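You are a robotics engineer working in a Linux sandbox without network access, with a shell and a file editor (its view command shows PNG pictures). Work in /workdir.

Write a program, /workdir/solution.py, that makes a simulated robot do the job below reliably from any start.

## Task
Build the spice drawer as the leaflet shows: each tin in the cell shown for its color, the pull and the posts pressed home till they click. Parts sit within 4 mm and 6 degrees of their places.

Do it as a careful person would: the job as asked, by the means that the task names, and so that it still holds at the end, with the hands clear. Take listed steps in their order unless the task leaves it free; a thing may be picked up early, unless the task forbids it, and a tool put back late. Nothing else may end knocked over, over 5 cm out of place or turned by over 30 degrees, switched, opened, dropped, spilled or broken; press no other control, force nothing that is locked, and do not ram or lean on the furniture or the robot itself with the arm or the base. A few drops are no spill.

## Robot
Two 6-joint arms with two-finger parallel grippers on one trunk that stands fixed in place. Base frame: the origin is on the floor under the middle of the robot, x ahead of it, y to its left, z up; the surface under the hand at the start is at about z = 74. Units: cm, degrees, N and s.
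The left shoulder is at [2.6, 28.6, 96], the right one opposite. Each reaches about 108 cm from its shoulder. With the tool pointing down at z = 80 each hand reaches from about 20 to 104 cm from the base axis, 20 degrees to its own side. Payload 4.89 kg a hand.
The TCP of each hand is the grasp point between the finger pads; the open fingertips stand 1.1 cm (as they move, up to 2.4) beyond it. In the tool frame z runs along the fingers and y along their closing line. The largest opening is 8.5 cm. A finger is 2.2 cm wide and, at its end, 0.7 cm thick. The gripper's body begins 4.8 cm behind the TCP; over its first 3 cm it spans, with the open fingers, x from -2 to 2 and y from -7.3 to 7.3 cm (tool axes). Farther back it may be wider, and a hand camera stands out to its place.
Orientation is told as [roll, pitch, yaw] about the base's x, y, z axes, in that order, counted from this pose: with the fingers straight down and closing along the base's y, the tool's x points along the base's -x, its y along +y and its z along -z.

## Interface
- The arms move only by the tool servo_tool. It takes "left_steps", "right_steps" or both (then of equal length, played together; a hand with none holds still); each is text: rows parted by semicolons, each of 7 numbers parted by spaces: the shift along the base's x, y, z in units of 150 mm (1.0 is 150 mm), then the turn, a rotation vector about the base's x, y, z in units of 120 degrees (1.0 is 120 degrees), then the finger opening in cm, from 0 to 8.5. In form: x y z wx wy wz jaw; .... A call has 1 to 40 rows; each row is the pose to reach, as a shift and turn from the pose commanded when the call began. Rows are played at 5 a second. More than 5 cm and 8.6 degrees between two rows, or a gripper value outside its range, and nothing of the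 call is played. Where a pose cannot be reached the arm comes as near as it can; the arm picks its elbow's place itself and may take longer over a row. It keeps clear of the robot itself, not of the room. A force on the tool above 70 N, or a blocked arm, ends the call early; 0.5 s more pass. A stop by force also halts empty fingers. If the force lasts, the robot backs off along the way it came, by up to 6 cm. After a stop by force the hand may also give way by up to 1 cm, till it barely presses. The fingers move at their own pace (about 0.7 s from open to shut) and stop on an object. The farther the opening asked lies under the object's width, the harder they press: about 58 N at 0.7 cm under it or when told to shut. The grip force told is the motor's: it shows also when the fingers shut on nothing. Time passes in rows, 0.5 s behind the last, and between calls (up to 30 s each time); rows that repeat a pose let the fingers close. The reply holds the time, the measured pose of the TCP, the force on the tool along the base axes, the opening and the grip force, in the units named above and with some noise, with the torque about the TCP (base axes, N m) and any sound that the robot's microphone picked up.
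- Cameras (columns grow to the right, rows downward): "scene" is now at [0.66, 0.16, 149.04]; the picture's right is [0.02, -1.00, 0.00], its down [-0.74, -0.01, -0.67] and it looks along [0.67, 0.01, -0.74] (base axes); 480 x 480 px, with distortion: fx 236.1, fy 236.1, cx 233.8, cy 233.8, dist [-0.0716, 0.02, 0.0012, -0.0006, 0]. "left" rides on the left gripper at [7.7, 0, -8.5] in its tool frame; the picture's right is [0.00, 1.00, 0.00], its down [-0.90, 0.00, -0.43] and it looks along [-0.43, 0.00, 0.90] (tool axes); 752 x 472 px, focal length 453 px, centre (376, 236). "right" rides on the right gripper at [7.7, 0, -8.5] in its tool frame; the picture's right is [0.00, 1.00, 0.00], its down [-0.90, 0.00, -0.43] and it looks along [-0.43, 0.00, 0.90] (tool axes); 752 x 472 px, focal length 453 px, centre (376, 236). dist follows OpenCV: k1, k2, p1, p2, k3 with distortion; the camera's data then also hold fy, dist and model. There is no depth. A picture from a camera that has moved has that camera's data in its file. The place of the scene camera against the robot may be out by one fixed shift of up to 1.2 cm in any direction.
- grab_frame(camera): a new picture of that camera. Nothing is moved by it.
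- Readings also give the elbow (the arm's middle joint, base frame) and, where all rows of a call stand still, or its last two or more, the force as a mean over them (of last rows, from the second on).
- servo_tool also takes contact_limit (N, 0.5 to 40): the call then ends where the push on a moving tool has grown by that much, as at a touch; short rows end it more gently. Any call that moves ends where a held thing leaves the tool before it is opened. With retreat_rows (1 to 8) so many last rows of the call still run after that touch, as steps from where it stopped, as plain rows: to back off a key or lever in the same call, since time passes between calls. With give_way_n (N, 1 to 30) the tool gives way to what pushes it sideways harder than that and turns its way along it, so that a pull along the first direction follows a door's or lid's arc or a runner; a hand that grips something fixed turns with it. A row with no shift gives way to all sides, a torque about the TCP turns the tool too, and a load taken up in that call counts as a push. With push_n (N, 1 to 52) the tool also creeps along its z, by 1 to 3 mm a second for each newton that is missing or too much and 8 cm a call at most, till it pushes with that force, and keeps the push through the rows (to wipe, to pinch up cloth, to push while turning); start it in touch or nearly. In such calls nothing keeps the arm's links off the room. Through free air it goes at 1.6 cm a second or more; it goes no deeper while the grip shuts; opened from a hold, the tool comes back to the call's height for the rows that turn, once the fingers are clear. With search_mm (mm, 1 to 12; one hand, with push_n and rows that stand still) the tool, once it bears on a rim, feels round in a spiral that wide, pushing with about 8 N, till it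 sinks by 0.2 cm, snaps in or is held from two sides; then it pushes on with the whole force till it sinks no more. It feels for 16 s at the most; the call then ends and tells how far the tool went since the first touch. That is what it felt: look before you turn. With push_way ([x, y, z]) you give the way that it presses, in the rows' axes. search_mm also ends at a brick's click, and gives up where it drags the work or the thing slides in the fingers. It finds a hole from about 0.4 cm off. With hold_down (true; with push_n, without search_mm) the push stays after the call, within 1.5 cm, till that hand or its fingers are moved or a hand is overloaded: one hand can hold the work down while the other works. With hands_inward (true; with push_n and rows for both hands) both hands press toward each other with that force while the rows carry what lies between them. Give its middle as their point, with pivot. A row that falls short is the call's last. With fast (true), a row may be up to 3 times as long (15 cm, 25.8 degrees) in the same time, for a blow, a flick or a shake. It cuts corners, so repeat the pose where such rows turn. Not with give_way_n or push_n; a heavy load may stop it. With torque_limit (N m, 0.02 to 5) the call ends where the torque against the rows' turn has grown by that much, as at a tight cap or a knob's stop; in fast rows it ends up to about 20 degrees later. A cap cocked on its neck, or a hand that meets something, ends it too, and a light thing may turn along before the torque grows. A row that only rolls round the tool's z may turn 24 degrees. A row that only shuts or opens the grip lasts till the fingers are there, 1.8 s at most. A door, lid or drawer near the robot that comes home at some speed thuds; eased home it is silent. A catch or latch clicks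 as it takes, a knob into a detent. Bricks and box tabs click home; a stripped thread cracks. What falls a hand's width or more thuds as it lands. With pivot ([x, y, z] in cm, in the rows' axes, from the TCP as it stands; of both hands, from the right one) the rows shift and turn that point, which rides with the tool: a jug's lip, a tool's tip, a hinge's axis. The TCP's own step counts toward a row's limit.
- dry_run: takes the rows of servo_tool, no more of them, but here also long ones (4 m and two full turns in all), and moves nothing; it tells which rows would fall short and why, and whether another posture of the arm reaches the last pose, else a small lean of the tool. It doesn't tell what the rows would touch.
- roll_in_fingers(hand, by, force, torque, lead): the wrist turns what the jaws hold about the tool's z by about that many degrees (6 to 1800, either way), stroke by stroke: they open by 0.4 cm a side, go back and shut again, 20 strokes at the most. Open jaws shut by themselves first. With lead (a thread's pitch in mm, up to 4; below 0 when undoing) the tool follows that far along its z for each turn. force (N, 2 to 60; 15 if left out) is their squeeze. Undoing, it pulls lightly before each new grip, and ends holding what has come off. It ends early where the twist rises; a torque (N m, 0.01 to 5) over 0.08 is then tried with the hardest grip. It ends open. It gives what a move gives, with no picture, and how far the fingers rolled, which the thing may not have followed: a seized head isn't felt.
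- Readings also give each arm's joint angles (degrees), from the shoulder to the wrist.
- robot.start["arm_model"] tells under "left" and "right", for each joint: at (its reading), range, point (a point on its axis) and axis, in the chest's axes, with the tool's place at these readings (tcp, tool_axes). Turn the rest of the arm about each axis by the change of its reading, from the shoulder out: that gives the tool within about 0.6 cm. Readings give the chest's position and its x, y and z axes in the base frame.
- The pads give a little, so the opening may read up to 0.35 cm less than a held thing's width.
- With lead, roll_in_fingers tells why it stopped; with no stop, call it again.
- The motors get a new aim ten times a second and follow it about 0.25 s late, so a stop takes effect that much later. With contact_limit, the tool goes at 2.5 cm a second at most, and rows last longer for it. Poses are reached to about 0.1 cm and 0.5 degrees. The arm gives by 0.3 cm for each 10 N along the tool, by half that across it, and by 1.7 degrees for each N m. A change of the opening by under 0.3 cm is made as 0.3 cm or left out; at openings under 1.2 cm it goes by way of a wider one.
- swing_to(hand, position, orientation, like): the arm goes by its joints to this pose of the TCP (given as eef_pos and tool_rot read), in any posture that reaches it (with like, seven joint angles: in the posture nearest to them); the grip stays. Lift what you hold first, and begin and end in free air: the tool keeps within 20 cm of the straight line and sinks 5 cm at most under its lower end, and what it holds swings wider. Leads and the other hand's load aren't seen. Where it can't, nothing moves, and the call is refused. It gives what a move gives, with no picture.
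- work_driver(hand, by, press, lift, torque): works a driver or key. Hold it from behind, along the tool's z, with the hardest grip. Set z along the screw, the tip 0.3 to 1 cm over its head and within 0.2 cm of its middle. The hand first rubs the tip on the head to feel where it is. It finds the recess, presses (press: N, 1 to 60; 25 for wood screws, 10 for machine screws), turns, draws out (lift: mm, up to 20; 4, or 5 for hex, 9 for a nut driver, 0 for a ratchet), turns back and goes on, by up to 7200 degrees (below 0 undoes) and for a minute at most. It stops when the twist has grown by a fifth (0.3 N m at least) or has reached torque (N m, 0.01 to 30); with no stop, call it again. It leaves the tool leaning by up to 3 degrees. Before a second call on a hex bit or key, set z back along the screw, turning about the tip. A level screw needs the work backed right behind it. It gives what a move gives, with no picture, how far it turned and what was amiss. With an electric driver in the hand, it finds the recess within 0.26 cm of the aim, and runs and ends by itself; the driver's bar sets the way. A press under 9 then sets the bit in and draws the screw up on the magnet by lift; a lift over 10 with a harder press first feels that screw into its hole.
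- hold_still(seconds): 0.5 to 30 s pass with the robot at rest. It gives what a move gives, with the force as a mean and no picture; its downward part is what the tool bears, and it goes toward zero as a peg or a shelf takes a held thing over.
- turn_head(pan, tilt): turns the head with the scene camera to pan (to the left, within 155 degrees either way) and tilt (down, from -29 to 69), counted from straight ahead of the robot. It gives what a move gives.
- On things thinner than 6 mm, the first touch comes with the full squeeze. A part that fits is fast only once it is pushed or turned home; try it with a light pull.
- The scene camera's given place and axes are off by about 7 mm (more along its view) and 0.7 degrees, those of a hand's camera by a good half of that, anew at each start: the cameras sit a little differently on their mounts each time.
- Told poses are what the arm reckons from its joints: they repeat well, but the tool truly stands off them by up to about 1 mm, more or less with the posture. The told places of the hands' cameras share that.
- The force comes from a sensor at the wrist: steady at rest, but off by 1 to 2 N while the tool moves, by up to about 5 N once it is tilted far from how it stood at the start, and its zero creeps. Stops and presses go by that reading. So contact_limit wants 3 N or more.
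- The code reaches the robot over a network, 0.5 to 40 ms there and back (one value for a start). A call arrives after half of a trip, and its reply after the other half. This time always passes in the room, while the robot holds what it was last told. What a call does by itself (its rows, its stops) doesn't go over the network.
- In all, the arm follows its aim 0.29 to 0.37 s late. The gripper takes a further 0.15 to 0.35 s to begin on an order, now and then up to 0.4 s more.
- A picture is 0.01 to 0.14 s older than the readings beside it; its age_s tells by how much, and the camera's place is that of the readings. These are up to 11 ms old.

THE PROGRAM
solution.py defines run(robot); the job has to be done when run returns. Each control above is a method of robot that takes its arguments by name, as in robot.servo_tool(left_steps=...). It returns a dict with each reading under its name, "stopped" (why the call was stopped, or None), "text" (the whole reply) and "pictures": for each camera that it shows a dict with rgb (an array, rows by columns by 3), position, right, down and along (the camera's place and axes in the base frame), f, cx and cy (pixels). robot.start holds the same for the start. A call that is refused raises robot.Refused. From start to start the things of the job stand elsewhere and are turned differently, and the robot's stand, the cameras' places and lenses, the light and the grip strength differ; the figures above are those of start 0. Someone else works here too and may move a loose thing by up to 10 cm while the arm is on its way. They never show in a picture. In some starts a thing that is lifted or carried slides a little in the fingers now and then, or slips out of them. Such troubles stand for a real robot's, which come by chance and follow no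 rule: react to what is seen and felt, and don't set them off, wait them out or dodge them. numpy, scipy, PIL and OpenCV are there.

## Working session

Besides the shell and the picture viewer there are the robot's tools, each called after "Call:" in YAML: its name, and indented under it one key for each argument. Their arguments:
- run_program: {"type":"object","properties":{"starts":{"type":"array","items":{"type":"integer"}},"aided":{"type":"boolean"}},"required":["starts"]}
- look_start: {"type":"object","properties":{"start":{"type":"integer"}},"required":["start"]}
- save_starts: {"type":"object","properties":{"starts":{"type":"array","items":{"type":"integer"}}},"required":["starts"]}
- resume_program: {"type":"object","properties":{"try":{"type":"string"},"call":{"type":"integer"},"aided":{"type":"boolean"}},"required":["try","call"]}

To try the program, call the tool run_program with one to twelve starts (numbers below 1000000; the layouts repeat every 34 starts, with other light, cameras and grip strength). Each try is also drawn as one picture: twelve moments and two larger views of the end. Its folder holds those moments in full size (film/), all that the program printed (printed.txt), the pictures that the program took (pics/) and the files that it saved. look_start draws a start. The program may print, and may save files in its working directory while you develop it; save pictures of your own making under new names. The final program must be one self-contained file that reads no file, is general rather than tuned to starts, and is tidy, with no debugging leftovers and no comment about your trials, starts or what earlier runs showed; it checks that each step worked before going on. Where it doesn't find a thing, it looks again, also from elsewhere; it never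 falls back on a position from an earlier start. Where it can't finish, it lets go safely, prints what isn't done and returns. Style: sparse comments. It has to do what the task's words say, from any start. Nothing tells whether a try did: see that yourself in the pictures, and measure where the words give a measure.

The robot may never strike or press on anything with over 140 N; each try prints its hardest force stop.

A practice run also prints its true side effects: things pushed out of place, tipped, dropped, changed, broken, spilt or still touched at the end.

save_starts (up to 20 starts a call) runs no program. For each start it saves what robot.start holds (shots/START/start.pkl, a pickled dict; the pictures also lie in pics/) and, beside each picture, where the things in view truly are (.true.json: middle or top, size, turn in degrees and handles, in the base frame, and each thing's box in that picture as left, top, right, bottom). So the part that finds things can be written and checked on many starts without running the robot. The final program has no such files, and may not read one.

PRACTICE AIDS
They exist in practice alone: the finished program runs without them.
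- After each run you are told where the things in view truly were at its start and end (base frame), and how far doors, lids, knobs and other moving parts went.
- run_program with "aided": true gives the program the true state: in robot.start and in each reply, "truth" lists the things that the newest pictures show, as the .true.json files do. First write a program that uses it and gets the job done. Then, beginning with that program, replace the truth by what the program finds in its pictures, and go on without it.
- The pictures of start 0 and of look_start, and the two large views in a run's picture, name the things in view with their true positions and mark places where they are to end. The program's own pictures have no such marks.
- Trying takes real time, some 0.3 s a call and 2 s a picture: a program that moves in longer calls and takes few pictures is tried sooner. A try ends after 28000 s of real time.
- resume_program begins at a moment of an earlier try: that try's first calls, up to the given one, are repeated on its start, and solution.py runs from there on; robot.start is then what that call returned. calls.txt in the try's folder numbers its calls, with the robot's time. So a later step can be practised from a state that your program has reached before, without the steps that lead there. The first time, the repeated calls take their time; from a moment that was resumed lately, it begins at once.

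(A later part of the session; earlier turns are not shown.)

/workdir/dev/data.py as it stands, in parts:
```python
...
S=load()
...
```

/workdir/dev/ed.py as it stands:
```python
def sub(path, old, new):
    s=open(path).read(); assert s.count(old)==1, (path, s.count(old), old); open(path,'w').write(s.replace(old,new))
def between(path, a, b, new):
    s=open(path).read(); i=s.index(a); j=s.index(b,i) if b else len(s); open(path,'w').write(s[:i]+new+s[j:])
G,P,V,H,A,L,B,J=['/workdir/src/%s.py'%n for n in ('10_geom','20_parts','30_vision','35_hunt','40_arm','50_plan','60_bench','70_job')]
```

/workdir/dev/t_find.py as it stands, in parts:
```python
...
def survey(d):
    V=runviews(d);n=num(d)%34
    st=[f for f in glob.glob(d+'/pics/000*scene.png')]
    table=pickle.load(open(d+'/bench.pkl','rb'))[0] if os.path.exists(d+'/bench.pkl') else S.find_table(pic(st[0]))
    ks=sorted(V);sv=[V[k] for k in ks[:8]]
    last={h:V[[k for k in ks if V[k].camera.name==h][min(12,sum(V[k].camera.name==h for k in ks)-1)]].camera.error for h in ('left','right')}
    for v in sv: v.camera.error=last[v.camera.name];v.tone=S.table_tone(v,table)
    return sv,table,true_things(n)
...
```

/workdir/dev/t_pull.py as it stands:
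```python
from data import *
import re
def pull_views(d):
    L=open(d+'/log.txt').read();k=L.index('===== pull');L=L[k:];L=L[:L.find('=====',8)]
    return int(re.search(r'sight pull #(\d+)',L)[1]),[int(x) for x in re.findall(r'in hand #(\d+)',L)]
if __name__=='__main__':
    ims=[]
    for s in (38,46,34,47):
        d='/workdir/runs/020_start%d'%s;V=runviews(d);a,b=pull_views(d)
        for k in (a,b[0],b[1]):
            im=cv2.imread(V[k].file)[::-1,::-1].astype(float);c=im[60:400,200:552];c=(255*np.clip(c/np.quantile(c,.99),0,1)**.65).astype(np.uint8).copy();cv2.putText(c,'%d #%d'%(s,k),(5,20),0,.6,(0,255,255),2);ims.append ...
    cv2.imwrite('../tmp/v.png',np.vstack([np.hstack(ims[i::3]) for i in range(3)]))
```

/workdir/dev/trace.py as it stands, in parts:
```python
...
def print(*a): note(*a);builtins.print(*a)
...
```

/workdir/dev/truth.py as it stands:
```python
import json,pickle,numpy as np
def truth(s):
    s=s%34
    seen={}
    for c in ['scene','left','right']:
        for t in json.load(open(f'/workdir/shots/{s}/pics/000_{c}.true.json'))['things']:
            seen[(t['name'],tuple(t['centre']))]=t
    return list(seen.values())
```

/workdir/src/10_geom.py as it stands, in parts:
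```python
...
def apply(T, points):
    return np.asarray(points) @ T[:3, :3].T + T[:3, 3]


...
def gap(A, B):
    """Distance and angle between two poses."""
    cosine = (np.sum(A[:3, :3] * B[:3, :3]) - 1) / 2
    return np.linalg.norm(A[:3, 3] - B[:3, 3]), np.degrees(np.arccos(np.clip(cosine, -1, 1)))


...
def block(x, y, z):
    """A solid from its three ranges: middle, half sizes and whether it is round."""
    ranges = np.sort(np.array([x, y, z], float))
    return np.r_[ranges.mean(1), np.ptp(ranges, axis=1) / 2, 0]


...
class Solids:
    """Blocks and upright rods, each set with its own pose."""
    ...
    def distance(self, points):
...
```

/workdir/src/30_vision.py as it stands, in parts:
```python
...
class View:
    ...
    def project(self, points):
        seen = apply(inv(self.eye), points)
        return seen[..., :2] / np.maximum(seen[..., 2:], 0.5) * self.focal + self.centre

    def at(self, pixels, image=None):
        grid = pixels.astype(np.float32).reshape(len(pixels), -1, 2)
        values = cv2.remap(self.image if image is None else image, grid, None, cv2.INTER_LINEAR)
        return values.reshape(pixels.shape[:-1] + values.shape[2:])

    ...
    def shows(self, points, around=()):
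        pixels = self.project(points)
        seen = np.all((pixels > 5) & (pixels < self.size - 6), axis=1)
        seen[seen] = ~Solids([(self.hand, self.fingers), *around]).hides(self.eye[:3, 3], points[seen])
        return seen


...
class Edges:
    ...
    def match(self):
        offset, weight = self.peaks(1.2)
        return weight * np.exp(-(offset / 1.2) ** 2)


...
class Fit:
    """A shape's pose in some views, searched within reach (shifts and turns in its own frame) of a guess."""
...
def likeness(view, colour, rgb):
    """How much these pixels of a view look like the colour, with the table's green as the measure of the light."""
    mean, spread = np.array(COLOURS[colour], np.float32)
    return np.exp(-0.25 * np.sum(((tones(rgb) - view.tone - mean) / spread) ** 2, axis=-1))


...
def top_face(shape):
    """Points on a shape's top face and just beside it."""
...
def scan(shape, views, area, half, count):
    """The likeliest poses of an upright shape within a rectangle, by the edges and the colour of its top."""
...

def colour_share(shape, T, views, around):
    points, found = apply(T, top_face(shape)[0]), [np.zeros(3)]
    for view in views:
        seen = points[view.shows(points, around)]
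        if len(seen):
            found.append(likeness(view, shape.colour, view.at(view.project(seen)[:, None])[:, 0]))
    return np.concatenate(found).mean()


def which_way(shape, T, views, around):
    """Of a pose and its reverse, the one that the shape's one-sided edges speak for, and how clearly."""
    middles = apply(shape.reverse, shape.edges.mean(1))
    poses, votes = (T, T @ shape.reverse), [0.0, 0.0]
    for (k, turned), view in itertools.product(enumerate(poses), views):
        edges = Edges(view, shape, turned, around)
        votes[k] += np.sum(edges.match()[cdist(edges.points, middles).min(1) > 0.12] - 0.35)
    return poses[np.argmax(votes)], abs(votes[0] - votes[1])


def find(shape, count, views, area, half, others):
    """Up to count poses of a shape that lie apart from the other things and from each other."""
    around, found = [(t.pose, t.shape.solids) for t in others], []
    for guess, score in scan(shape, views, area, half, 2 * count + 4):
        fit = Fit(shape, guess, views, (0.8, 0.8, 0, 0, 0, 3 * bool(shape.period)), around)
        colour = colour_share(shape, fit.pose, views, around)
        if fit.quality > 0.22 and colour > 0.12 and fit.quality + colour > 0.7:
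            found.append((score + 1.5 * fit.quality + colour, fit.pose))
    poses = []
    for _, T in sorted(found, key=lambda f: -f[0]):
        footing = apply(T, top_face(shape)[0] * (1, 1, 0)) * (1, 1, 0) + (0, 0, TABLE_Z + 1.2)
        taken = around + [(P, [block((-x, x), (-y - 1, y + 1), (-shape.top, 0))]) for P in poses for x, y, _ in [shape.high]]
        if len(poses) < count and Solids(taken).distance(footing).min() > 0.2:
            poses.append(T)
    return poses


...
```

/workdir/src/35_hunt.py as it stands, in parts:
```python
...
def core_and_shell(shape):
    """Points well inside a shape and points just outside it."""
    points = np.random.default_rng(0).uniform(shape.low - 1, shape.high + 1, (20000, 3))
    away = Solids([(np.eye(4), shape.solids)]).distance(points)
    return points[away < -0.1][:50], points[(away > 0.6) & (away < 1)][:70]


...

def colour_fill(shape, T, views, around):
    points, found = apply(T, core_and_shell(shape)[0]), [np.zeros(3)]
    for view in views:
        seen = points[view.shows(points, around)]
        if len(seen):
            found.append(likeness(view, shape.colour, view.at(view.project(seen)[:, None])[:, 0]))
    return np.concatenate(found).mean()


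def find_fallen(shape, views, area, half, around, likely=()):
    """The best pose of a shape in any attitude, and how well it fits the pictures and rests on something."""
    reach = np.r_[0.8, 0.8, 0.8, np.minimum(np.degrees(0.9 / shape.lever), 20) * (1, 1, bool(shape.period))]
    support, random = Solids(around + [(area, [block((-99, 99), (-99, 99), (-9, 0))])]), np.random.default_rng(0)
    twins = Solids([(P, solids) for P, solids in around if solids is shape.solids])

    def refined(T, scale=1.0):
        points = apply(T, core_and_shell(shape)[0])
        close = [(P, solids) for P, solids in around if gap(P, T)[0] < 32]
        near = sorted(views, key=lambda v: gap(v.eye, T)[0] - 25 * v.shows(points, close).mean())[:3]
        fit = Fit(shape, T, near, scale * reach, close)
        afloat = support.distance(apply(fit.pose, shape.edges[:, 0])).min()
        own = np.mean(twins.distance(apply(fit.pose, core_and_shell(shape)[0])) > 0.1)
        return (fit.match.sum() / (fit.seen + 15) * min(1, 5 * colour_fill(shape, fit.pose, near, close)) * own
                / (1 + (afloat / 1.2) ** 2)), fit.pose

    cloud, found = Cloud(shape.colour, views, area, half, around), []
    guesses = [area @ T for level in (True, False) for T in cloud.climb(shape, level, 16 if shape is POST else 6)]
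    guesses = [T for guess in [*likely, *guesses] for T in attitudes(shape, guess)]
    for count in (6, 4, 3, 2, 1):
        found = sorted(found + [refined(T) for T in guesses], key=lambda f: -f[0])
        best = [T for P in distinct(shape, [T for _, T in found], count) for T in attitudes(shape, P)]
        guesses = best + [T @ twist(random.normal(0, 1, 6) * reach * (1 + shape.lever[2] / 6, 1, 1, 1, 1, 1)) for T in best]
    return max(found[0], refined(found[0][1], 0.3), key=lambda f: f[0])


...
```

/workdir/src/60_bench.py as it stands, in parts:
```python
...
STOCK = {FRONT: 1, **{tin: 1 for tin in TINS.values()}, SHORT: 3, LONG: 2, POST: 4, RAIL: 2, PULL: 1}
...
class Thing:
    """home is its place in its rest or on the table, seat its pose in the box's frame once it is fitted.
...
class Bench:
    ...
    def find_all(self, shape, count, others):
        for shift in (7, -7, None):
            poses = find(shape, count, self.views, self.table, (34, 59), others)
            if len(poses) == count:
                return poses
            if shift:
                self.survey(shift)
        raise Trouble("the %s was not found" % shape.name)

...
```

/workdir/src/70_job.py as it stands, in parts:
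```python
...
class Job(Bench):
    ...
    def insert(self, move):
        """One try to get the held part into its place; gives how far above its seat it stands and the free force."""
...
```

```bash
cd /workdir && sed -n 271,530p src/70_job.py; cat dev/trace.py dev/tb.py dev/slip.py dev/lg.sh
```

```text
        """A pose of the part in the air at which one hand can take it from the other, or None."""
        a, b = giver.grip[:3, 2], taker.grip[:3, 2]
        if giver.arm is taker.arm or not -0.3 < a @ b < 0.8:
            return None
        if apart(hand_at(giver.grip, giver.jaw), hand_at(taker.grip, taker.jaw)) < 0.5:
            return None
        across, up = (b - a) * giver.arm.side / np.linalg.norm(a - b), -(a + b) / np.linalg.norm(a + b)
        frame = pose((giver.grip[:3, 3] + taker.grip[:3, 3]) / 2)
        frame[:3, :3] = np.c_[np.cross(across, up), across, up]
        for yaw, x in itertools.product((0, 25, -25, 50, -50), (58, 48, 68)):
            T = pose((x, 0, 102), yaw) @ inv(frame)
            stops = {m: (T @ m.grip, T @ m.grip @ WITHDRAWN) for m in (giver, taker)}
            if all(planners[m.arm].free(P, WIDE, 2) for m in stops for P in stops[m]):
                (held, left), (taken, before) = ([m.arm.spheres(P, m.jaw) for P in stops[m]] for m in stops)
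                if apart(held, taken) > 0.49 and min(apart(held, before), apart(left, taken)) > 4.2:
                    return T
        return None

    def relay(self, part, seat):
        """Holds by one hand and the other that bring a part from where it lies to its seat, or None."""
        planners = {arm: self.planner(arm, [part], alone=True) for arm in self.arms}
        chains = [[take] for arm in self.arms for take in itertools.islice(self.takes(part, arm), 150)]
        side, lasts, middles = HANDLING[part.shape].gaps[0], [], []
        for arm in self.arms:
            known = {}
            for (cost, grip, width), up in itertools.product(top_grips(part.shape), (0, 0.6)[:1 + (part.shape is POST)]):
                hold = Move(cost + up, arm, part, raised(grip, up), width, width + 2 * side, 0)
                lasts += sorted(self.puts(hold, seat, planners[arm], known), key=lambda m: m.cost)[:1]
            middles += [Move(cost, arm, part, grip, width, min(width + 2 * side, WIDE)) for cost, grip, width in any_grips(part.shape)[::7]]

        def joined(takers):
            pairs = sorted(itertools.product(chains, takers), key=lambda p: p[0][-1].cost + p[1].cost)
            meetings = ((chain, taker, self.meeting(chain[-1], taker, planners)) for chain, taker in pairs)
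            return next((chain + [taker.but(meeting=T)] for chain, taker, T in meetings if T is not None), None)

        holds = joined(lasts)
        if not holds:
            chains = [chain for chain in (joined([middle]) for middle in middles) if chain]
            holds = joined(lasts)
        return holds

    def hand_over(self, giver, taker):
        part, before = giver.part, giver.part.pose
        self.carry(giver, [taker.meeting @ giver.grip])
        part.pose = giver.arm.now @ inv(giver.grip)
        goal = part.pose @ taker.grip
        if self.go(taker.arm, [goal @ WITHDRAWN], self.planner(taker.arm), taker.jaw):
            if taker.arm.move(goal, step=0.5, rest=1, contact_limit=5):
                taker.arm.grip(0)
            if not taker.holding:
                taker.arm.grip(taker.jaw)
                taker.arm.move(goal @ WITHDRAWN, step=1.5)
        if not taker.holding:
            self.park(taker.arm)
            self.check_hold(giver)
            part.pose = before
            raise Trouble("the %s could not change hands" % part.shape.name)
        self.current = taker
        giver.arm.grip(giver.jaw)
        giver.arm.move(giver.arm.now @ WITHDRAWN, step=1.5)
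        self.use(taker.arm)
        part.pose = part.home

    # ---- putting it in

    def peeks(self, move, planner):
        """Tool poses near the seat from which the camera sees much of the box."""
        above = raised(self.box.pose @ move.seat @ move.grip, move.how.entry + 2.5)
        inward = np.r_[self.box.pose[:2, 3] - above[:2, 3], 0]
        inward *= min(0.7, 8 / max(np.linalg.norm(inward), 1))
        up = np.array([0, 0, max(2, CARRY_Z - planner.lowest(above, move.width))])
        poses = (shifted(above, a * inward + b * up) for a, b in ((1, 1), (0.5, 1), (0, 1), (1, 0.5), (0, 0.5), (0, 0)))
        return (T for T in poses if planner.free(T, move.width, 0.3))

    def find_box(self, move):
        arm = move.arm
        self.carry(move, self.peeks(move, self.carrier(move)))
        view = arm.look()
        held = [(self.in_hand(move, view), move.shape.solids)]
        for wide in (False, True):
            for T in find(BOX, 1, [view], self.box.pose, (13, 13), []) if wide else [self.box.pose]:
                self.set_box(turned_like(T, self.box.pose))
                fit = Fit(BOX, self.box.pose, [view], (1, 1, 0.15, 0, 0, 2), self.placed(self.box, move.part) + held, (1, 1, 0.04, 0, 0, 2))
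                note("box", "q %.2f n %d" % (fit.quality, fit.seen), untwist(inv(self.box.pose) @ fit.pose)[[0, 1, 2, 5]], fit.doubt[[0, 1, 2, 5]])  #dev
                if fit.quality > 0.5 and fit.seen > 25:
                    return self.set_box(fit.pose)
        raise Trouble("the box is not where it was")

    def aim(self, move):
        """Looks at the drawer and the held part from close by; gives the tool's pose with the part in its seat."""
        view = move.arm.look()
        held = self.in_hand(move, view)
        base = self.seated(FRONT)[0] if move.shape is PULL else self.box
        around = self.placed(base, move.part) + [(held, move.shape.solids)]
        fit = Fit(base.shape, base.pose, [view], (0.3, 0.3, 0.1, 0, 0, 0.5), around, (0.06, 0.06, 0.02, 0, 0, 0.12))
        note("base", "q %.2f n %d" % (fit.quality, fit.seen), untwist(inv(base.pose) @ fit.pose)[[0, 1, 2, 5]], fit.doubt[[0, 1, 2, 5]])  #dev
        if fit.quality > 0.5 and fit.seen > 25:
            self.set_box(fit.pose @ inv(base.pose) @ self.box.pose)
        return self.box.pose @ move.seat @ inv(held) @ view.hand

    @staticmethod
    def ease_in(arm, goal, entry, frame):
        """Lowers a part through its entry by feel: it follows chamfers and sweeps over a rim that it lands on."""
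        axes, enough = frame[:3, :3], min(0.6, entry / 2)
        free, load, sweeps = arm.nudge(np.zeros(3)), np.zeros(6), 0
        for _ in range(30):
            force, depth = load[:3] @ axes, goal[2, 3] + entry - arm.now[2, 3]
            note("  depth %.2f" % depth, "at", (arm.now[:3, 3] - goal[:3, 3]) @ axes[:, :2], "F", force, "M", load[3:] @ axes)  #dev
            if force[2] < 1.5 and depth > enough:
                return True
            if force[2] < 1.5:
                shifts = [(0, 0, -0.2 if depth > -0.3 else -0.3)]
            elif np.hypot(*force[:2]) > max(1.0, 0.5 * force[2]):
                shifts = [(*(0.1 * force[:2] / np.hypot(*force[:2])), 0)]
            elif depth > enough:
                return True
            elif sweeps < len(SWEEPS):
                along, across = SWEEPS[sweeps]
                side = np.r_[np.arange(0.1, across + 0.01, 0.1), across, np.arange(across - 0.1, -0.01, -0.1)]
                shifts = [(along, y, 0) for y in np.r_[0, side, -side]]
                sweeps += 1
                note("  sweep", along, across)  #dev
            else:
                return False
            load = arm.nudge(*(axes @ by for by in shifts)) - free
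        return False

    def insert(self, move):
        """One try to get the held part into its place; gives how far above its seat it stands and the free force."""
        arm, how = move.arm, move.how
        self.find_box(move)
        aside = self.box.pose[:3, 0] * (-0.4 if move.shape is FRONT else 0)
        goal = shifted(self.box.pose @ move.seat @ move.grip, aside)
        self.carry(move, [raised(goal, how.entry + 2.5)])
        arm.move(raised(goal, how.entry + (1.3 if move.shape is FRONT else 0.8)), step=0.5, rest=2, contact_limit=6)
        self.check_hold(move)
        goal = self.aim(move)
        if move.shape is FRONT:
            arm.move(raised(shifted(goal, aside), how.entry + 0.4), step=0.5, rest=1)
        arm.settle(raised(goal, how.entry + 0.4))
        free = arm.force
        if self.ease_in(arm, goal, how.entry, self.box.pose @ move.seat):
            arm.lower(goal[2, 3] + move.drop - 0.15, 10)
        self.check_hold(move)
        left = arm.now[2, 3] - goal[2, 3]
        note("  left", round(left, 2))  #dev
        return left, free

    def put(self, move):
        arm, part, how = move.arm, move.part, move.how
        clicks = arm.clicks
        for _ in range(3):
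            move.tries += 1
            left, free = self.insert(move)
            if left < move.drop + (how.entry / 2 if how.click else max(0.4, how.entry / 4)):
                break
            arm.move(raised(arm.now, how.entry + 2.5 - left), step=0.8, rest=1)
        else:
            raise Trouble("the %s would not go in" % part.shape.name)
        if how.click and arm.clicks == clicks:
            arm.press(48, free, left + 0.4)
        part.seat = move.seat
        self.set_box(self.box.pose)
        self.let_go(move)
        view = arm.look()
        fit = Fit(part.shape, part.pose, [view], (0.4, 0.3, 1.0, 0, 2, 1 * bool(part.shape.period)), self.placed(part))
        note("seated", view.number, "q %.2f n %d" % (fit.quality, fit.seen), untwist(inv(part.pose) @ fit.pose))  #dev
        if arm.clicks == clicks if how.click else abs(left) > 0.2 or fit.quality < 0.3:
            self.press_home(part, arm)

    def press_home(self, part, arm):
        """Presses on the part's top with a fingertip, and so feels whether it is home."""
        how, planner = HANDLING[part.shape], self.planner(arm, [part])
        spots = (part.pose @ T for T in presses())
        spots = sorted((T for T in spots if planner.free(T, 0, 0.1) and planner.free(raised(T, 6), WIDE, 0.3)),
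                       key=lambda T: 4 * gap(T, tool(T[:3, 3], angles(T @ DOWN)[0]))[1] + gap(T, arm.now)[1])
        if not self.go(arm, (raised(T, 6) for T in spots), self.planner(arm), 0):
            raise Trouble("the %s can't be pressed home" % part.shape.name)
        top, clicks, free = arm.now[2, 3] - 6, arm.clicks, arm.nudge(np.zeros(3))
        arm.lower(top - 0.6, 5, step=0.4)
        left = arm.press(50 if how.click else 15, free[:3], arm.now[2, 3] - top + 0.5) - top
        note("  pressed home", round(left, 2), arm.clicks - clicks)  #dev
        arm.move(raised(arm.now, 6), step=1.2)
        if abs(left) > 0.3 and arm.clicks == clicks:
            part.pose, part.seat = raised(part.pose, max(left, 0)), None
            raise Trouble("the %s is not home" % part.shape.name)

    # ---- the steps

    def stages(self):
        """The leaflet's steps, each with the shapes and seats of its parts."""
        front = pose((-15.48, 0, 6.0), -90)
        return [[(LONG, pose((0, y, 0))) for y in ROWS],
                [(SHORT, pose((x, 0, 0), 90)) for x in COLUMNS],
                [(FRONT, front)],
                [(PULL, front @ pose((0, -0.69, -0.05)))],
                [(TINS[colour], pose((*self.plan[colour], 2.4))) for colour in TINS],
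                [(POST, pose((x, y, 4.8))) for x, y in HOLES],
                [(RAIL, pose((0, y, 4.6))) for y in (-10.4, 10.4)]]

    def free_hand(self):
        """After a trouble, leaves the hand empty and above the things."""
        move = self.current
        if move and move.holding:
            with contextlib.suppress(Trouble):
                self.set_down(move)
        if self.current:
            if move.holding:
                move.arm.lower(TABLE_Z, 4, step=0.5)
                move.part.pose = move.arm.now @ inv(move.grip)
            self.let_go(move)

    def fit(self, holds):
        for m in holds: note("chose", m.shape.name, m.arm.name, round(m.cost, 1), "w", m.width, "grip", m.grip[:3, 3], angles(m.grip @ DOWN), "at", angles((m.part.pose if m.meeting is None else m.meeting) @ m.grip @ DOWN), round(m.jaw, 1), m.drop)  #dev
        self.take(holds[0])
        for giver, taker in zip(holds, holds[1:]):
            self.hand_over(giver, taker)
        self.put(holds[-1])

    def fit_all(self, stage):
        """Fits the parts of one step; a part that can't be got hold of waits for the others."""
        troubles = 0
        while stage:
            (shape, seat), holds = stage[0], None
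            note("=====", shape.name)  #dev
            try:
                holds = self.choose(shape, seat)
                self.fit(holds)
                stage = stage[1:]
            except Trouble as trouble:
                note("TROUBLE", trouble)  #dev
                troubles += 1
                self.free_hand()
                if troubles > 8:
                    raise
                self.look_again(shape)
                stage = stage if holds else stage[1:] + stage[:1]

    def build(self):
        self.look_round()
        for stage in self.stages():
            self.fit_all(stage)


def run(robot):
    job = Job(robot)
    try:
        job.build()
        print("The spice drawer is built.")
    except Trouble as trouble:
        left = [shape.name for shape, count in STOCK.items() for _ in range(count - len(job.seated(shape)))]
        print("Stopped: %s. Not fitted: %s." % (trouble, ", ".join(left)))
    for arm in job.arms:
        job.park(arm)
import builtins,time,traceback,pickle
np.set_printoptions(precision=2, suppress=True, linewidth=250)
_log=open('log.txt','w');_n=[0];_views=[];_m={}
def note(*a): builtins.print(*a,file=_log,flush=True)
def print(*a): note(*a);builtins.print(*a)
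def note_view(v):
    v.number='#%d'%(_n[0]+1);_n[0]+=1;_views.append((_n[0],v.camera.name,v.camera.error.copy(),v.fingers,v.tone));_m[v.camera.name]=(v.camera.bias_turn,v.camera.bias_shift);pickle.dump(_m,open('mounts.pkl','wb'));pickle.dump(_views,open('views.pkl','wb'))
def trace(arm, T, options):
    _n[0]+=1
    extra = [l for l in arm.text.split('\n') if not l.startswith(('t:', 'left_', 'right_', 'chest', 'head', 'left joints', 'right joints'))]
    t=[l for l in arm.text.split('\n') if l.startswith('t:')]
    note('    ~%d'%_n[0],t[0] if t else '', arm.name[0], arm.now[:3, 3], angles(arm.now @ DOWN).round(1), 'e',np.round(gap(arm.now,T),2), 'F', arm.force, 'M', arm.torque, 'w', arm.width, options or '', ' | '.join(extra).replace("the force on the tool changed by as much as was asked; the commanded pose now lies on the row's line, as far along as the tool got",'touch'))
_run = run
def run(robot):
    try: _run(robot)
    except Exception:
        note(traceback.format_exc()); raise
_dumps = []
def _state(job):
    return dict(table=job.table, leaflet=job.leaflet, plan=job.plan, things=[(t.shape.name, t.pose, t.home, t.at_home, t.seat) for t in job.things],
                arms=[a.now for a in job.arms], busy=job.busy and job.busy.name, survey=[v.number for v in job.views], n=_n[0])
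def _dump(kind, job, **k):
    _dumps.append(dict(kind=kind, **_state(job), **k)); pickle.dump(_dumps, open('states.pkl', 'wb'))
_choose, _hunt = Job.choose, Job.hunt
def choose(self, shape, seat):
    _dump('choose', self, shape=shape.name, seat=seat); return _choose(self, shape, seat)
def hunt(self, part):
    _dump('hunt', self, part=self.things.index(part)); return _hunt(self, part)
Job.choose, Job.hunt = choose, hunt
DROPS = {0: .6, 1: .3, 2: .6, 4: .3, 6: .6, 7: .5, 8: .3, 9: .3, 10: .3, 11: .5, 12: .3, 13: .3, 14: .3, 15: .6, 16: .3}
_carry = Job.carry
def carry(self, move, goals):
    if self.drop_now:
        self.drop_now = False
        arm = move.arm
        goals = list(goals)
        path = goals and self.carrier(move).route(arm.now, goals[0], move.width)
        if path:
            path = path + [path[-1]] * 8
            n = int(self.rng.integers(2, 7))
            key = arm.name + "_steps"
            rows = "; ".join([arm.rows(path[:n - 1], 0)[key], arm.rows(path[n - 1:n + 3], move.width + 0.5)[key]])
            arm.read(arm.robot.servo_tool(**{key: rows})); trace(arm, arm.now, {})
            arm.play([arm.now] * 5, move.width + 0.5)
            arm.grip(0)
            note("DROP", move.shape.name, n, arm.now[:3, 3])
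            self.check_hold(move)
    _carry(self, move, goals)
Job.carry = carry
def build(self):
    self.drop_now = False
    self.look_round()
    self.rng = np.random.default_rng(int(abs(self.box.pose[0, 3]) * 1000))
    for k, (shape, seat) in enumerate(self.steps()):
        note("=====", shape.name)
        self.drop_now = self.rng.uniform() < DROPS.get(k, 0)
        if not self.stock(shape): continue
        try:
            self.fit(shape, seat)
        except Trouble as t:
            note("FAILED", shape.name, t)
            bad = [p for p in self.stock(shape) if not p.at_home]
            if shape in (LONG, SHORT, FRONT): raise
            for p in bad: self.things.remove(p)
Job.build = build
#!/bin/bash
# lg.sh run start [from-pattern]
sed -n "/${3:-=====}/,\$p" /workdir/runs/$1_start$2/log.txt | grep -v '^    ~' | sed -E 's/ +/ /g; s/\[ /[/g; s/ \]/]/g' | cut -c1-${W:-170}
```

```bash
cd /workdir && cat dev/t_way2.py dev/data.py dev/t_find.py dev/pics.py; ls runs | tail -50; du -sh runs; df -h /workdir | tail -1
```

```text
from t_pull import *
for d in sorted(glob.glob('/workdir/runs/0[12][370]_*')):
    if not os.path.exists(d+'/bench.pkl') or not os.path.exists(d+'/mounts.pkl'): continue
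    n=num(d)%34;tt={s.name:S.angles(T)[0] for s,T in true_things(n)};L=open(d+'/log.txt').read();out=[]
    ms=[(float(a),float(b)) for a,b in re.findall(r'which way pull (\S+) (\S+)',L[:L.find('=====')])]
    if 'chose pull' in L:
        V=runviews(d);a,b=pull_views(d);ok=1 if abs(S.wrap(ms[-1][0]-tt['pull']))<90 else -1
        g=re.search(r'chose pull.*grip \[(.*?)\] \[(.*?)\]',L);grip=S.tool(np.array(g[1].split(),float),*np.array(g[2].split(),float))
        for k in b[:2]:
            v=V[k];T=v.hand@S.inv(grip);T=S.Fit(S.PULL,T,[v],(.1,.25,0,0,0,.6)).pose
            end=4.5*np.sign(S.apply(S.inv(T),v.eye[:3,3])[0])
            spots=np.array([[(end,y,z) for z in np.linspace(-1.6,-.8,9)] for y in (-.385,.385)])
            yellow=-S.tones(v.at(v.project(S.apply(T,spots))).mean(1))[:,1]
            out.append('%.2f (%.2f %.2f)'%(ok*(yellow[0]-yellow[1]),*yellow))
        print(d[-11:],g[2],' | '.join(out))
import json,glob,pickle,cv2,numpy as np,sys,os
sys.path.insert(0,'/workdir/dev')
from truth import truth
def pic(f):
    j=json.load(open(f[:-4]+'.json'));j['rgb']=cv2.imread(f)[...,::-1].copy();j['file']=f;return j
def files(d):
    fs=[f for f in sorted(glob.glob(d+'/pics/*.png')) if not os.path.basename(f).startswith('000')]
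    L=json.load(open(d+'/log.json'));return list(zip(L['log'],fs)),np.array(L['table'])
sys.path.insert(0,'/workdir')
import types
def load():
    m=types.ModuleType('S');exec(compile(''.join(open(f).read()+'\n' for f in sorted(glob.glob('/workdir/src/*.py'))),'src','exec'),m.__dict__);return m
S=load()
np.set_printoptions(precision=3,suppress=True,linewidth=200)
def num(d): return int(d.rstrip('/').split('start')[-1])
def views(d):
    st=pickle.load(open(f'/workdir/shots/{num(d)}/start.pkl','rb'));cams={h:S.Camera(st,h) for h in ('left','right')}
    fs,table=files(d);out=[]
    for t,f in fs:
        v=S.View(pic(f),cams['left' if 'left' in f else 'right'],8.5);v.tag=t;v.file=f;v.tone=S.table_tone(v,table);out.append(v)
    return out,cams,table
def true_things(n):
    out=[];names={'salt':'blue','curry':'yellow','basil':'green','paprika':'red'};posts=[]
    for t in truth(n):
        c=np.array(t['centre']);w=t['yaw'];k=t['name']
        mk=lambda sh,dw=0:S.pose((*c[:2],74+sh.top),w+dw)
        if 'box' in k: out.append((S.BOX,mk(S.BOX)@S.pose((.5,0,0))))
        elif 'long' in k: out.append((S.LONG,mk(S.LONG)))
        elif 'short' in k: out.append((S.SHORT,mk(S.SHORT)))
        elif 'front' in k: out.append((S.FRONT,mk(S.FRONT,-90)))
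        elif 'pull' in k: out.append((S.PULL,mk(S.PULL,-90)))
        elif 'tin' in k: sh=S.TINS[names[k.split()[0]]];out.append((sh,mk(sh)))
        elif 'gallery' in k: out.append((S.RAIL,mk(S.RAIL)))
        elif 'post' in k: posts.append(mk(S.POST))
    P=max(posts,key=lambda T:T[1,3])
    out+=[(S.POST,P@S.pose((4.2*i,0,0))) for i in range(4)]+[(S.POST_RACK,P@S.pose((6.3,0,-4.8)))]
    return out
def overlay(v,items,around=(),sc=2,g=0.6):
    im=cv2.resize(pic(v.file)['rgb'][...,::-1],None,fx=sc,fy=sc,interpolation=cv2.INTER_CUBIC);im=(255*(im/255.)**g).astype(np.uint8)
    for sh,T in items:
        e=S.Edges(v,sh,T,[(U,s.solids) for s,U in items if U is not T]+list(around))
        for p,m in zip(e.pixels,e.match()):
            cv2.circle(im,tuple(np.round(((p+.5)*sc-.5)*16).astype(int)),16,(0,255,0) if m>.4 else (0,0,255),-1,cv2.LINE_AA,4)
    return np.ascontiguousarray(im[::-1,::-1])
def calviews(d):
    V,cams,table=views(d)
    for h,e in pickle.load(open(f'/workdir/tmp/cal{num(d)}.pkl','rb')).items(): cams[h].error=e
    return V,cams,table
import copy
class Lazy(S.View):
    def __getattr__(s,k):
        if k!='image': raise AttributeError(k)
        s.image=cv2.GaussianBlur(cv2.imread(s.file)[...,::-1].astype(np.float32),(0,0),0.8);return s.image
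def runviews(d):
    st=pickle.load(open(f'/workdir/shots/{num(d)%34}/start.pkl','rb')) if not os.path.exists(d+'/mounts.pkl') else None
    fs=[f for f in sorted(glob.glob(d+'/pics/*.png'),key=lambda f:int(os.path.basename(f).split('_')[0])) if not os.path.basename(f).startswith('000') and 'scene' not in f]
    out={}
    for rec,f in zip(pickle.load(open(d+'/views.pkl','rb')),fs):
        n,name,err,fingers=rec[:4]
        if st: cam=S.Camera(st,name)
        else: cam=S.Camera.__new__(S.Camera);cam.name=name;cam.bias_turn,cam.bias_shift=pickle.load(open(d+'/mounts.pkl','rb'))[name];cam.tone=rec[4]
        cam.error=err;j=json.load(open(f[:-4]+'.json'));j['rgb']=np.zeros((4,4,3));v=Lazy(j,cam,8.5);del v.image;v.size=np.array([752,472]);v.fingers=fingers;v.file=f;v.number='#%d'%n;out[n]=v
    return out
from data import *
import re
def survey(d):
    V=runviews(d);n=num(d)%34
    st=[f for f in glob.glob(d+'/pics/000*scene.png')]
    table=pickle.load(open(d+'/bench.pkl','rb'))[0] if os.path.exists(d+'/bench.pkl') else S.find_table(pic(st[0]))
    ks=sorted(V);sv=[V[k] for k in ks[:8]]
    last={h:V[[k for k in ks if V[k].camera.name==h][min(12,sum(V[k].camera.name==h for k in ks)-1)]].camera.error for h in ('left','right')}
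    for v in sv: v.camera.error=last[v.camera.name];v.tone=S.table_tone(v,table)
    return sv,table,true_things(n)
if __name__=='__main__':
  for d in sys.argv[1:]:
    sv,table,tt=survey('/workdir/runs/'+d);out=[]
    for sh,T in tt:
        if sh is S.POST: continue
        around=[(U,s.solids) for s,U in tt if U is not T and s is S.BOX];f=S.Fit(sh,T,sv,(.8,.8,0,0,0,3*bool(sh.period)),around)
        out.append('%s %.2f/%.2f/%.2f'%(sh.name[:3],f.quality,S.colour_share(sh,f.pose,sv,around),S.colour_fill(sh,f.pose,sv,around)))
    print(d[9:],' '.join(out),flush=True)
from data import *
d='/workdir/runs/'+sys.argv[1];V=runviews(d);ns=list(map(int,sys.argv[3:]));cols=int(sys.argv[2])
ims=[]
for n in ns:
    k=min(x for x in V if x>=n);im=pic(V[k].file)['rgb'][::-1,::-1,::-1].astype(float)
    im=(255*np.clip(im/np.quantile(im,.995),0,1)**0.65).astype(np.uint8).copy();cv2.putText(im,str(k),(5,20),0,.7,(0,255,255),2);ims.append(im)
while len(ims)%cols: ims.append(ims[0]*0)
cv2.imwrite('/workdir/tmp/v.png',np.vstack([np.hstack(ims[i:i+cols]) for i in range(0,len(ims),cols)]))
011_start19
011_start32
011_start4
012_start17
012_start19
012_start32
012_start4
013_start17
013_start19
013_start32
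013_start4
014_start32
015_start32
016_start32
017_start1
017_start11
017_start14
017_start19
017_start21
017_start22
017_start23
017_start26
017_start29
017_start31
017_start33
017_start5
018_start0
018_start17
018_start2
018_start3
018_start4
018_start8
019_start0
019_start17
019_start2
019_start21
019_start3
019_start8
020_start34
020_start36
020_start37
020_start38
020_start40
020_start41
020_start43
020_start44
020_start46
020_start47
020_start49
020_start50
2.4G	runs
/dev/vda        252G  4.0G   78G   5% /
```

```bash
cd /workdir && cat dev/falls.py dev/t_falls.py; cat dev/t_pull.py
```

```text
# own rough drop model: where might a part that leaves the fingers during the carry end up
from t_plan import *
import mujoco
from scipy.spatial.transform import Rotation as Ro
NAMES={s.name:s for s in [*S.STOCK,S.BOX,S.POST_RACK]}
def q(T): return '%f %f %f %f'%tuple(Ro.from_matrix(T[:3,:3]).as_quat()[[3,0,1,2]])
def geoms(solids,extra=''):
    return ''.join('<geom type="%s" pos="%f %f %f" size="%s" %s/>'%('cylinder' if s[6] else 'box',*s[:3]/100,' '.join(map(str,(s[[3,5]] if s[6] else s[3:6])/100)),extra) for s in solids)
def body(T,solids,free=False): return '<body pos="%f %f %f" quat="%s">%s%s</body>'%(*T[:3,3]/100,q(T),'<freejoint/>'*free,geoms(solids))
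def fall(J,part,T,v,w,t=3.0):
    tab=S.raised(J.table,74-J.table[2,3])
    fixed=J.around(part)+[J.stand(),(tab,S.TABLE.solids+[S.block((-150,60),(-61.9,-90),(-74,50)),S.block((36,70),(-90,150),(-74,50))])]
    xml='<mujoco><option timestep="0.001" cone="elliptic"/><default><geom condim="6" friction="0.5 0.003 0.00005" solref="0.004 0.7" density="700"/></default><worldbody>'+body(T,part.shape.solids,True)+''.join(body(*f) for f in fixed if len(f[1]))+'</worldbody></mujoco>'
    m=mujoco.MjModel.from_xml_string(xml);d=mujoco.MjData(m);d.qvel[:3]=v/100;d.qvel[3:]=T[:3,:3].T@w
    mujoco.mj_step(m,d,int(t*1000));out=S.pose(d.qpos[:3]*100);out[:3,:3]=Ro.from_quat(d.qpos[[4,5,6,3]]).as_matrix();return out
def state(J): return dict(table=J.table,leaflet=J.leaflet,plan=J.plan,things=[(t.shape.name,t.pose,t.home,t.at_home,t.seat) for t in J.things])
def restore(st,n=0):
    r=R();r.start=START;J=S.Job.__new__(S.Job);J.__dict__.update(BASE.__dict__);J.table,J.leaflet,J.plan=st['table'],st['leaflet'],st['plan'];J.things=[]
    for k,T,H,home,seat in st['things']:
        t=S.Thing(NAMES[k],H);t.pose=H if home else T;t.seat=seat;J.things.append(t)
    J.box=[t for t in J.things if t.shape is S.BOX][0];J.drawn=dict.fromkeys(S.STOCK,np.eye(4));return J
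START=pickle.load(open('/workdir/shots/0/start.pkl','rb'));BASE=job(0)
if __name__=='__main__':
  out=[]
  for n in map(int,sys.argv[2:]):
    J=job(n);fake(J,[]);rng=np.random.default_rng(n)
    for sh,seat in sum(J.stages(),[]):
        if not J.stock(sh): continue
        try: m=J.choose(sh,seat)[0]
        except S.Trouble: J.stock(sh)[0].seat=seat;J.set_box(J.box.pose);continue
        a=S.backed(m.part.pose@m.grip,m.how.lift+1.5);pl=J.carrier(m,True)
        goal=next(J.peeks(m,pl),None) if hasattr(J,'peeks') else None
        path=pl.route(a,goal,m.width) if goal is not None else None
        for k in range(2 if path and sh is not S.FRONT else 0):
            i=rng.integers(min(2,len(path)-1),min(len(path),11));A,B=([a]+path)[i]@S.inv(m.grip),path[i]@S.inv(m.grip)
            T=fall(J,m.part,S.raised(B,-1.5),(B-A)[:3,3]*5,np.radians(S.untwist(B@S.inv(A))[3:])*5+rng.normal(0,.5,3))
            st=state(J);st.update(n=n,part=J.things.index(m.part),seat=seat,T=T,at=B);out.append(st)
        m.part.seat=m.seat;J.use(m.arm);J.set_box(J.box.pose)
    pickle.dump(out,open('../tmp/falls%s.pkl'%sys.argv[1],'wb'))
from falls import *
def where(J,part):
    sh=part.shape;m=S.apply(part.pose,sh.middle);b=S.apply(S.inv(J.box.pose),m)
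    if m[2]<73: return 'floor'
    return ('cell' if b[2]<-2.5 else 'onbox') if abs(b[0])<14.5 and abs(b[1])<11.2 else 'table'
def load_falls(): return pickle.load(open('../tmp/fallsa.pkl','rb'))
def setup(st):
    J=restore(st);fake(J,[]);part=J.things[st['part']];part.pose=S.squared(part.shape,st['T']);J.busy=None
    for a in J.arms: a.now=S.tool((40,a.side*42,106))
    return J,part
if __name__=='__main__':
    F=load_falls();want=sys.argv[1].split(',');step,first=int(sys.argv[2]),int(sys.argv[3])
    for i in range(first,len(F),step):
        st=F[i];name=st['things'][st['part']][0]
        if want!=['all'] and not any(w in name for w in want): continue
        J,part=setup(st);w=where(J,part);t=time.time();seat=st['seat']
        if w=='floor': print(i,name.split()[-1 if 'tin' in name else 0],w,'NONE');continue
        if 'divider' in name or 'post' in name:
            for o in J.stock(part.shape):
                if o is not part and 'divider' in name: o.pose=S.raised(o.home,-50)
        if 'tin' in name:
            for o in J.things:
                if 'tin' in o.shape.name and o is not part and o.seat is None and w=='table': o.pose=S.raised(o.home,-50)
        plan=J.first_with_way(J.moves(seat,[part])) or J.relay(part,seat)
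        res=''.join(m.arm.name[0] for m in plan) if plan else 'NONE' if not any(True for a in J.arms for _ in J.takes(part,a)) else 'NORELAY'
        print(i,name.split()[-1 if 'tin' in name else 0],w,res,st['n'],S.apply(part.pose,part.shape.middle).round(1),part.pose[2,:3].round(2),'%.0fs'%(time.time()-t),flush=True)
from data import *
import re
def pull_views(d):
    L=open(d+'/log.txt').read();k=L.index('===== pull');L=L[k:];L=L[:L.find('=====',8)]
    return int(re.search(r'sight pull #(\d+)',L)[1]),[int(x) for x in re.findall(r'in hand #(\d+)',L)]
if __name__=='__main__':
    ims=[]
    for s in (38,46,34,47):
        d='/workdir/runs/020_start%d'%s;V=runviews(d);a,b=pull_views(d)
        for k in (a,b[0],b[1]):
            im=cv2.imread(V[k].file)[::-1,::-1].astype(float);c=im[60:400,200:552];c=(255*np.clip(c/np.quantile(c,.99),0,1)**.65).astype(np.uint8).copy();cv2.putText(c,'%d #%d'%(s,k),(5,20),0,.6,(0,255,255),2);ims.append(c)
    cv2.imwrite('../tmp/v.png',np.vstack([np.hstack(ims[i::3]) for i in range(3)]))
```

```bash
cd /workdir && cp -r src tmp/src_ctx7 && cat > tmp/e1.py <<'EOF'
import sys; sys.path.insert(0,'/workdir/dev')
from ed import *
between(V,'def colour_share(','def which_way(','''def colour_share(colour, points, views, around):
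    """How much these points look like the colour. The best view counts for half, since glare may spoil the others."""
    seen = [(view, points[view.shows(points, around)]) for view in views]
    likes = [likeness(view, colour, view.at(view.project(spots)[:, None])[:, 0]) for view, spots in seen if len(spots)]
    best = max((like.sum() / (len(like) + 3) for like in likes), default=0)
    return (np.concatenate(likes + [np.zeros(3)]).mean() + best) / 2


''')
sub(V,'def find(shape, count, views, area, half, others):','def find(shape, count, views, area, half, others, enough=0.7):')
sub(V,'colour = colour_share(shape, fit.pose, views, around)','colour = colour_share(shape.colour, apply(fit.pose, top_face(shape)[0]), views, around)')
sub(V,'fit.quality + colour > 0.7:','fit.quality + colour > enough:')
between(H,'def colour_fill(','def find_fallen(','')
sub(H,'''        own = np.mean(twins.distance(apply(fit.pose, core_and_shell(shape)[0])) > 0.1)
        return (fit.match.sum() / (fit.seen + 15) * min(1, 5 * colour_fill(shape, fit.pose, near, close)) * own
                / (1 + (afloat / 1.2) ** 2)), fit.pose''','''        points = apply(fit.pose, core_and_shell(shape)[0])
        own = np.mean(twins.distance(points) > 0.1) * min(1, 4.5 * colour_share(shape.colour, points, near, close))
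        return fit.match.sum() / (fit.seen + 15) * own / (1 + (afloat / 1.2) ** 2), fit.pose''')
sub(B,'''        for shift in (7, -7, None):
            poses = find(shape, count, self.views, self.table, (34, 59), others)''','''        for enough, shift in ((0.7, 7), (0.6, -7), (0.45, None)):
            poses = find(shape, count, self.views, self.table, (34, 59), others, enough)''')
EOF
python3 tmp/e1.py
cat > dev/t_find2.py <<'EOF'
from t_find import *
def run1(d):
    sv,table,tt=survey('/workdir/runs/'+d);out=[]
    things=[S.Thing(s,T) for s,T in tt if s is S.BOX]
    for sh,count in S.STOCK.items():
        if sh is S.POST: sh,count=S.POST_RACK,1
        around=[(t.pose,t.shape.solids) for t in things];tr=[T for s,T in tt if s is sh];good=[];bad=[0]
        for guess,score in S.scan(sh,sv,table,(34,59),2*count+4):
            fit=S.Fit(sh,guess,sv,(0.8,0.8,0,0,0,3*bool(sh.period)),around)
            c=S.colour_share(sh.colour,S.apply(fit.pose,S.top_face(sh)[0]),sv,around)
            if min(S.gap(fit.pose,T)[0] for T in tr)<1: good.append((fit.quality+c,fit.quality,c))
            elif fit.quality>.22 and c>.12:
                footing=S.apply(fit.pose,S.top_face(sh)[0]*(1,1,0))*(1,1,0)+(0,0,75.2)
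                if S.Solids(around+[(T,[S.block((-x,x),(-y-1,y+1),(-sh.top,0))]) for T in tr for x,y,_ in [sh.high]]).distance(footing).min()>.2: bad.append(fit.quality+c)
        good.sort(reverse=True);g=good[count-1] if len(good)>=count else (0,0,0)
        if g[0]<.9 or max(bad)>.45: out.append('%s %.2f(%.2f %.2f) bad %.2f'%(sh.name[:6],*g,max(bad)))
        things+=[S.Thing(sh,T) for T in tr]
    print(d[:3],d[9:],' | '.join(out),flush=True)
for d in sys.argv[1:]: run1(d)
EOF
cd dev; (python3 t_find2.py $(cd ../runs; ls -d 020_* ) > ../tmp/a.txt 2>&1 &  python3 t_find2.py $(cd ../runs; ls -d 017_* ) > ../tmp/b.txt 2>&1; wait); cat ../tmp/a.txt ../tmp/b.txt
```

```text
020 34 yellow 1.40(0.66 0.74) bad 0.47 | short  1.41(0.73 0.68) bad 1.08 | post r 1.06(0.63 0.42) bad 0.63 | rail 1.48(0.77 0.71) bad 1.24
020 36 short  1.23(0.52 0.71) bad 0.85 | post r 1.34(0.85 0.49) bad 0.56 | rail 1.56(0.74 0.82) bad 0.99
020 37 short  1.56(0.77 0.79) bad 0.83 | post r 1.20(0.82 0.38) bad 0.88 | rail 1.54(0.79 0.75) bad 1.06
020 38 yellow 1.15(0.35 0.80) bad 0.61 | short  1.45(0.72 0.74) bad 0.81 | post r 1.25(0.80 0.45) bad 0.59 | rail 1.61(0.84 0.77) bad 0.76
020 40 short  1.34(0.65 0.69) bad 0.88 | rail 1.46(0.77 0.69) bad 1.12
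Traceback (most recent call last):
  File "/workdir/dev/t_find2.py", line 19, in <module>
    for d in sys.argv[1:]: run1(d)
                           ~~~~^^^
  File "/workdir/dev/t_find2.py", line 11, in run1
    if min(S.gap(fit.pose,T)[0] for T in tr)<1: good.append((fit.quality+c,fit.quality,c))
       ~~~^^^^^^^^^^^^^^^^^^^^^^^^^^^^^^^^^^
ValueError: min() iterable argument is empty
017 1 short  1.26(0.56 0.70) bad 0.91 | post r 1.31(0.85 0.46) bad 0.76 | rail 1.58(0.73 0.85) bad 1.01
017 11 green  0.88(0.50 0.39) bad 0.00 | short  1.45(0.63 0.82) bad 0.98 | post r 1.15(0.70 0.44) bad 0.76 | rail 1.30(0.61 0.69) bad 0.78
017 14 short  1.28(0.55 0.73) bad 0.84 | post r 1.08(0.72 0.36) bad 0.59 | rail 1.41(0.69 0.73) bad 1.00
017 19 front 1.35(0.68 0.67) bad 0.64 | short  1.35(0.62 0.73) bad 0.92 | post r 1.27(0.91 0.37) bad 0.53 | rail 1.59(0.88 0.70) bad 0.97
017 21 yellow 0.79(0.56 0.23) bad 0.00 | short  1.48(0.63 0.85) bad 0.98 | post r 1.39(0.90 0.49) bad 0.57 | rail 1.35(0.81 0.54) bad 0.84
017 22 yellow 0.84(0.57 0.28) bad 0.38 | green  0.80(0.51 0.29) bad 0.00 | short  1.54(0.74 0.80) bad 1.12 | rail 1.36(0.79 0.57) bad 1.02
017 23 front 1.16(0.40 0.76) bad 0.74 | yellow 1.21(0.52 0.69) bad 0.49 | short  0.87(0.38 0.49) bad 0.68 | rail 1.37(0.60 0.77) bad 1.11
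017 26 short  1.49(0.67 0.82) bad 1.02 | post r 1.25(0.77 0.48) bad 0.77 | rail 1.36(0.65 0.71) bad 0.79
017 29 blue t 0.87(0.47 0.40) bad 0.00 | short  1.46(0.60 0.86) bad 1.15 | post r 1.46(0.84 0.62) bad 0.96 | rail 1.41(0.72 0.69) bad 1.39
017 31 short  1.53(0.68 0.86) bad 0.87 | post r 1.40(0.82 0.58) bad 0.98 | rail 1.50(0.81 0.69) bad 1.15
017 33 front 1.46(0.64 0.82) bad 0.54 | short  1.32(0.57 0.75) bad 0.82 | post r 1.16(0.72 0.44) bad 0.51 | rail 1.55(0.76 0.79) bad 1.00
017 5 short  1.19(0.57 0.62) bad 1.14 | post r 1.13(0.72 0.41) bad 0.58 | rail 1.41(0.62 0.79) bad 1.01
```

```bash
cd /workdir && cat > dev/t_find2.py <<'EOF'
from t_find import *
def run1(d):
    sv,table,tt=survey('/workdir/runs/'+d);out=[]
    things=[S.Thing(s,T) for s,T in tt if s is S.BOX]
    for sh,count in S.STOCK.items():
        if sh is S.POST: sh,count=S.POST_RACK,1
        around=[(t.pose,t.shape.solids) for t in things];tr=[T for s,T in tt if s is sh];good=[];bad=[(0,0,0,0,'')]
        if len(tr)<count: out.append('%s no truth, found %d'%(sh.name,len(S.find(sh,count,sv,table,(34,59),things))));continue
        for guess,score in S.scan(sh,sv,table,(34,59),2*count+4):
            fit=S.Fit(sh,guess,sv,(0.8,0.8,0,0,0,3*bool(sh.period)),around)
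            c=S.colour_share(sh.colour,S.apply(fit.pose,S.top_face(sh)[0]),sv,around);r=score+1.5*fit.quality+c
            if min(S.gap(fit.pose,T)[0] for T in tr)<1: good.append((r,score,fit.quality,c))
            elif fit.quality>.22 and c>.12:
                footing=S.apply(fit.pose,S.top_face(sh)[0]*(1,1,0))*(1,1,0)+(0,0,75.2)
                if S.Solids(around).distance(footing).min()>.2:
                    near=min(tt,key=lambda t:S.gap(t[1],fit.pose)[0]);bad.append((r,score,fit.quality,c,near[0].name+' %.1f'%S.gap(near[1],fit.pose)[0]))
        good.sort(reverse=True);g=good[count-1] if len(good)>=count else (0,0,0,0)
        if g[2]+g[3]<.85 or max(bad)[0]>g[0]-.6: out.append('%s %.2f(%.2f %.2f %.2f) bad %.2f(%.2f %.2f %.2f %s)'%(sh.name[:6],*g,*max(bad)))
        things+=[S.Thing(sh,T) for T in tr]
    print(d[:3],d[9:],' | '.join(out),flush=True)
for d in sys.argv[1:]: run1(d)
EOF
cd dev; (python3 t_find2.py $(cd ../runs; ls -d 020_* 018_*) > ../tmp/a.txt 2>&1 &  python3 t_find2.py $(cd ../runs; ls -d 017_* 019_* ) > ../tmp/b.txt 2>&1; wait); cat ../tmp/a.txt ../tmp/b.txt
```

```text
018 0 short  2.72(1.42 0.57 0.45) bad 2.56(1.50 0.24 0.70 box 9.6)
018 17 red ti 2.18(1.13 0.49 0.32) bad 1.16(0.58 0.30 0.12 long divider 19.7) | long d 2.90(1.37 0.61 0.61) bad 2.37(1.15 0.45 0.54 long divider 6.6)
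018 2 
018 3 
018 4 yellow 0.00(0.00 0.00 0.00) bad 0.00(0.00 0.00 0.00 ) | short  3.19(1.57 0.55 0.79) bad 2.64(1.47 0.43 0.54 long divider 3.3) | long d 2.93(1.58 0.45 0.69) bad 2.52(1.38 0.34 0.63 long divider 6.6)
018 8 
020 34 long d 3.14(1.48 0.54 0.84) bad 2.64(1.18 0.50 0.71 long divider 6.7)
020 36 
020 37 
020 38 post r 3.11(1.46 0.80 0.45) bad 2.74(1.28 0.62 0.54 post rack 2.6)
020 40 long d 3.01(1.36 0.58 0.77) bad 2.42(1.11 0.44 0.66 long divider 6.7)
020 41 yellow 2.14(1.15 0.54 0.18) bad 0.00(0.00 0.00 0.00 ) | long d 2.76(1.47 0.41 0.68) bad 2.17(1.18 0.32 0.52 long divider 6.5) | pull no truth, found 1
020 43 short  3.38(1.70 0.62 0.76) bad 2.79(1.40 0.53 0.61 long divider 3.2)
020 44 yellow 2.22(1.16 0.55 0.23) bad 0.00(0.00 0.00 0.00 ) | long d 3.12(1.33 0.71 0.72) bad 2.54(1.21 0.48 0.61 long divider 6.6)
020 46 
020 47 
020 49 long d 2.38(1.16 0.46 0.53) bad 2.00(1.01 0.39 0.41 long divider 6.6)
020 50 short  3.12(1.47 0.65 0.68) bad 2.65(1.43 0.39 0.64 box 9.3) | long d 2.56(1.24 0.42 0.69) bad 2.03(1.09 0.27 0.53 long divider 6.8)
017 1 
017 11 long d 2.84(1.50 0.41 0.73) bad 2.31(1.10 0.42 0.58 long divider 6.8)
017 14 
017 19 
017 21 yellow 2.26(1.20 0.56 0.23) bad 0.00(0.00 0.00 0.00 ) | long d 2.97(1.28 0.64 0.74) bad 2.44(1.19 0.44 0.60 long divider 6.6)
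017 22 yellow 2.33(1.20 0.57 0.28) bad 1.11(0.61 0.23 0.16 pull 6.3) | green  1.86(0.81 0.51 0.29) bad 0.00(0.00 0.00 0.00 ) | long d 2.92(1.22 0.69 0.67) bad 2.44(1.16 0.49 0.56 long divider 6.6) | rail 3.13(1.38 0.79 0.57) bad 2.57(0.99 0.65 0.61 rail 6.0)
017 23 long d 2.37(1.22 0.35 0.63) bad 2.06(1.15 0.25 0.55 long divider 6.5)
017 26 
017 29 long d 3.25(1.40 0.70 0.80) bad 2.66(1.32 0.47 0.63 long divider 6.6)
017 31 long d 2.85(1.42 0.43 0.78) bad 2.34(1.30 0.27 0.63 long divider 6.5)
017 33 long d 2.83(1.37 0.55 0.64) bad 2.49(1.24 0.40 0.65 long divider 6.6) | post r 2.69(1.18 0.72 0.44) bad 2.25(0.95 0.56 0.46 post rack 2.4)
017 5 short  3.11(1.62 0.55 0.66) bad 2.86(1.52 0.39 0.75 box 9.3) | long d 2.76(1.46 0.38 0.73) bad 2.28(1.23 0.27 0.64 long divider 6.5)
019 0 
019 17 long d 2.82(1.38 0.56 0.61) bad 2.26(1.16 0.40 0.50 long divider 6.6)
019 2 
019 21 yellow 2.25(1.18 0.56 0.23) bad 0.00(0.00 0.00 0.00 ) | long d 3.06(1.27 0.70 0.74) bad 2.54(1.19 0.49 0.61 long divider 6.6)
019 3 
019 8 
```

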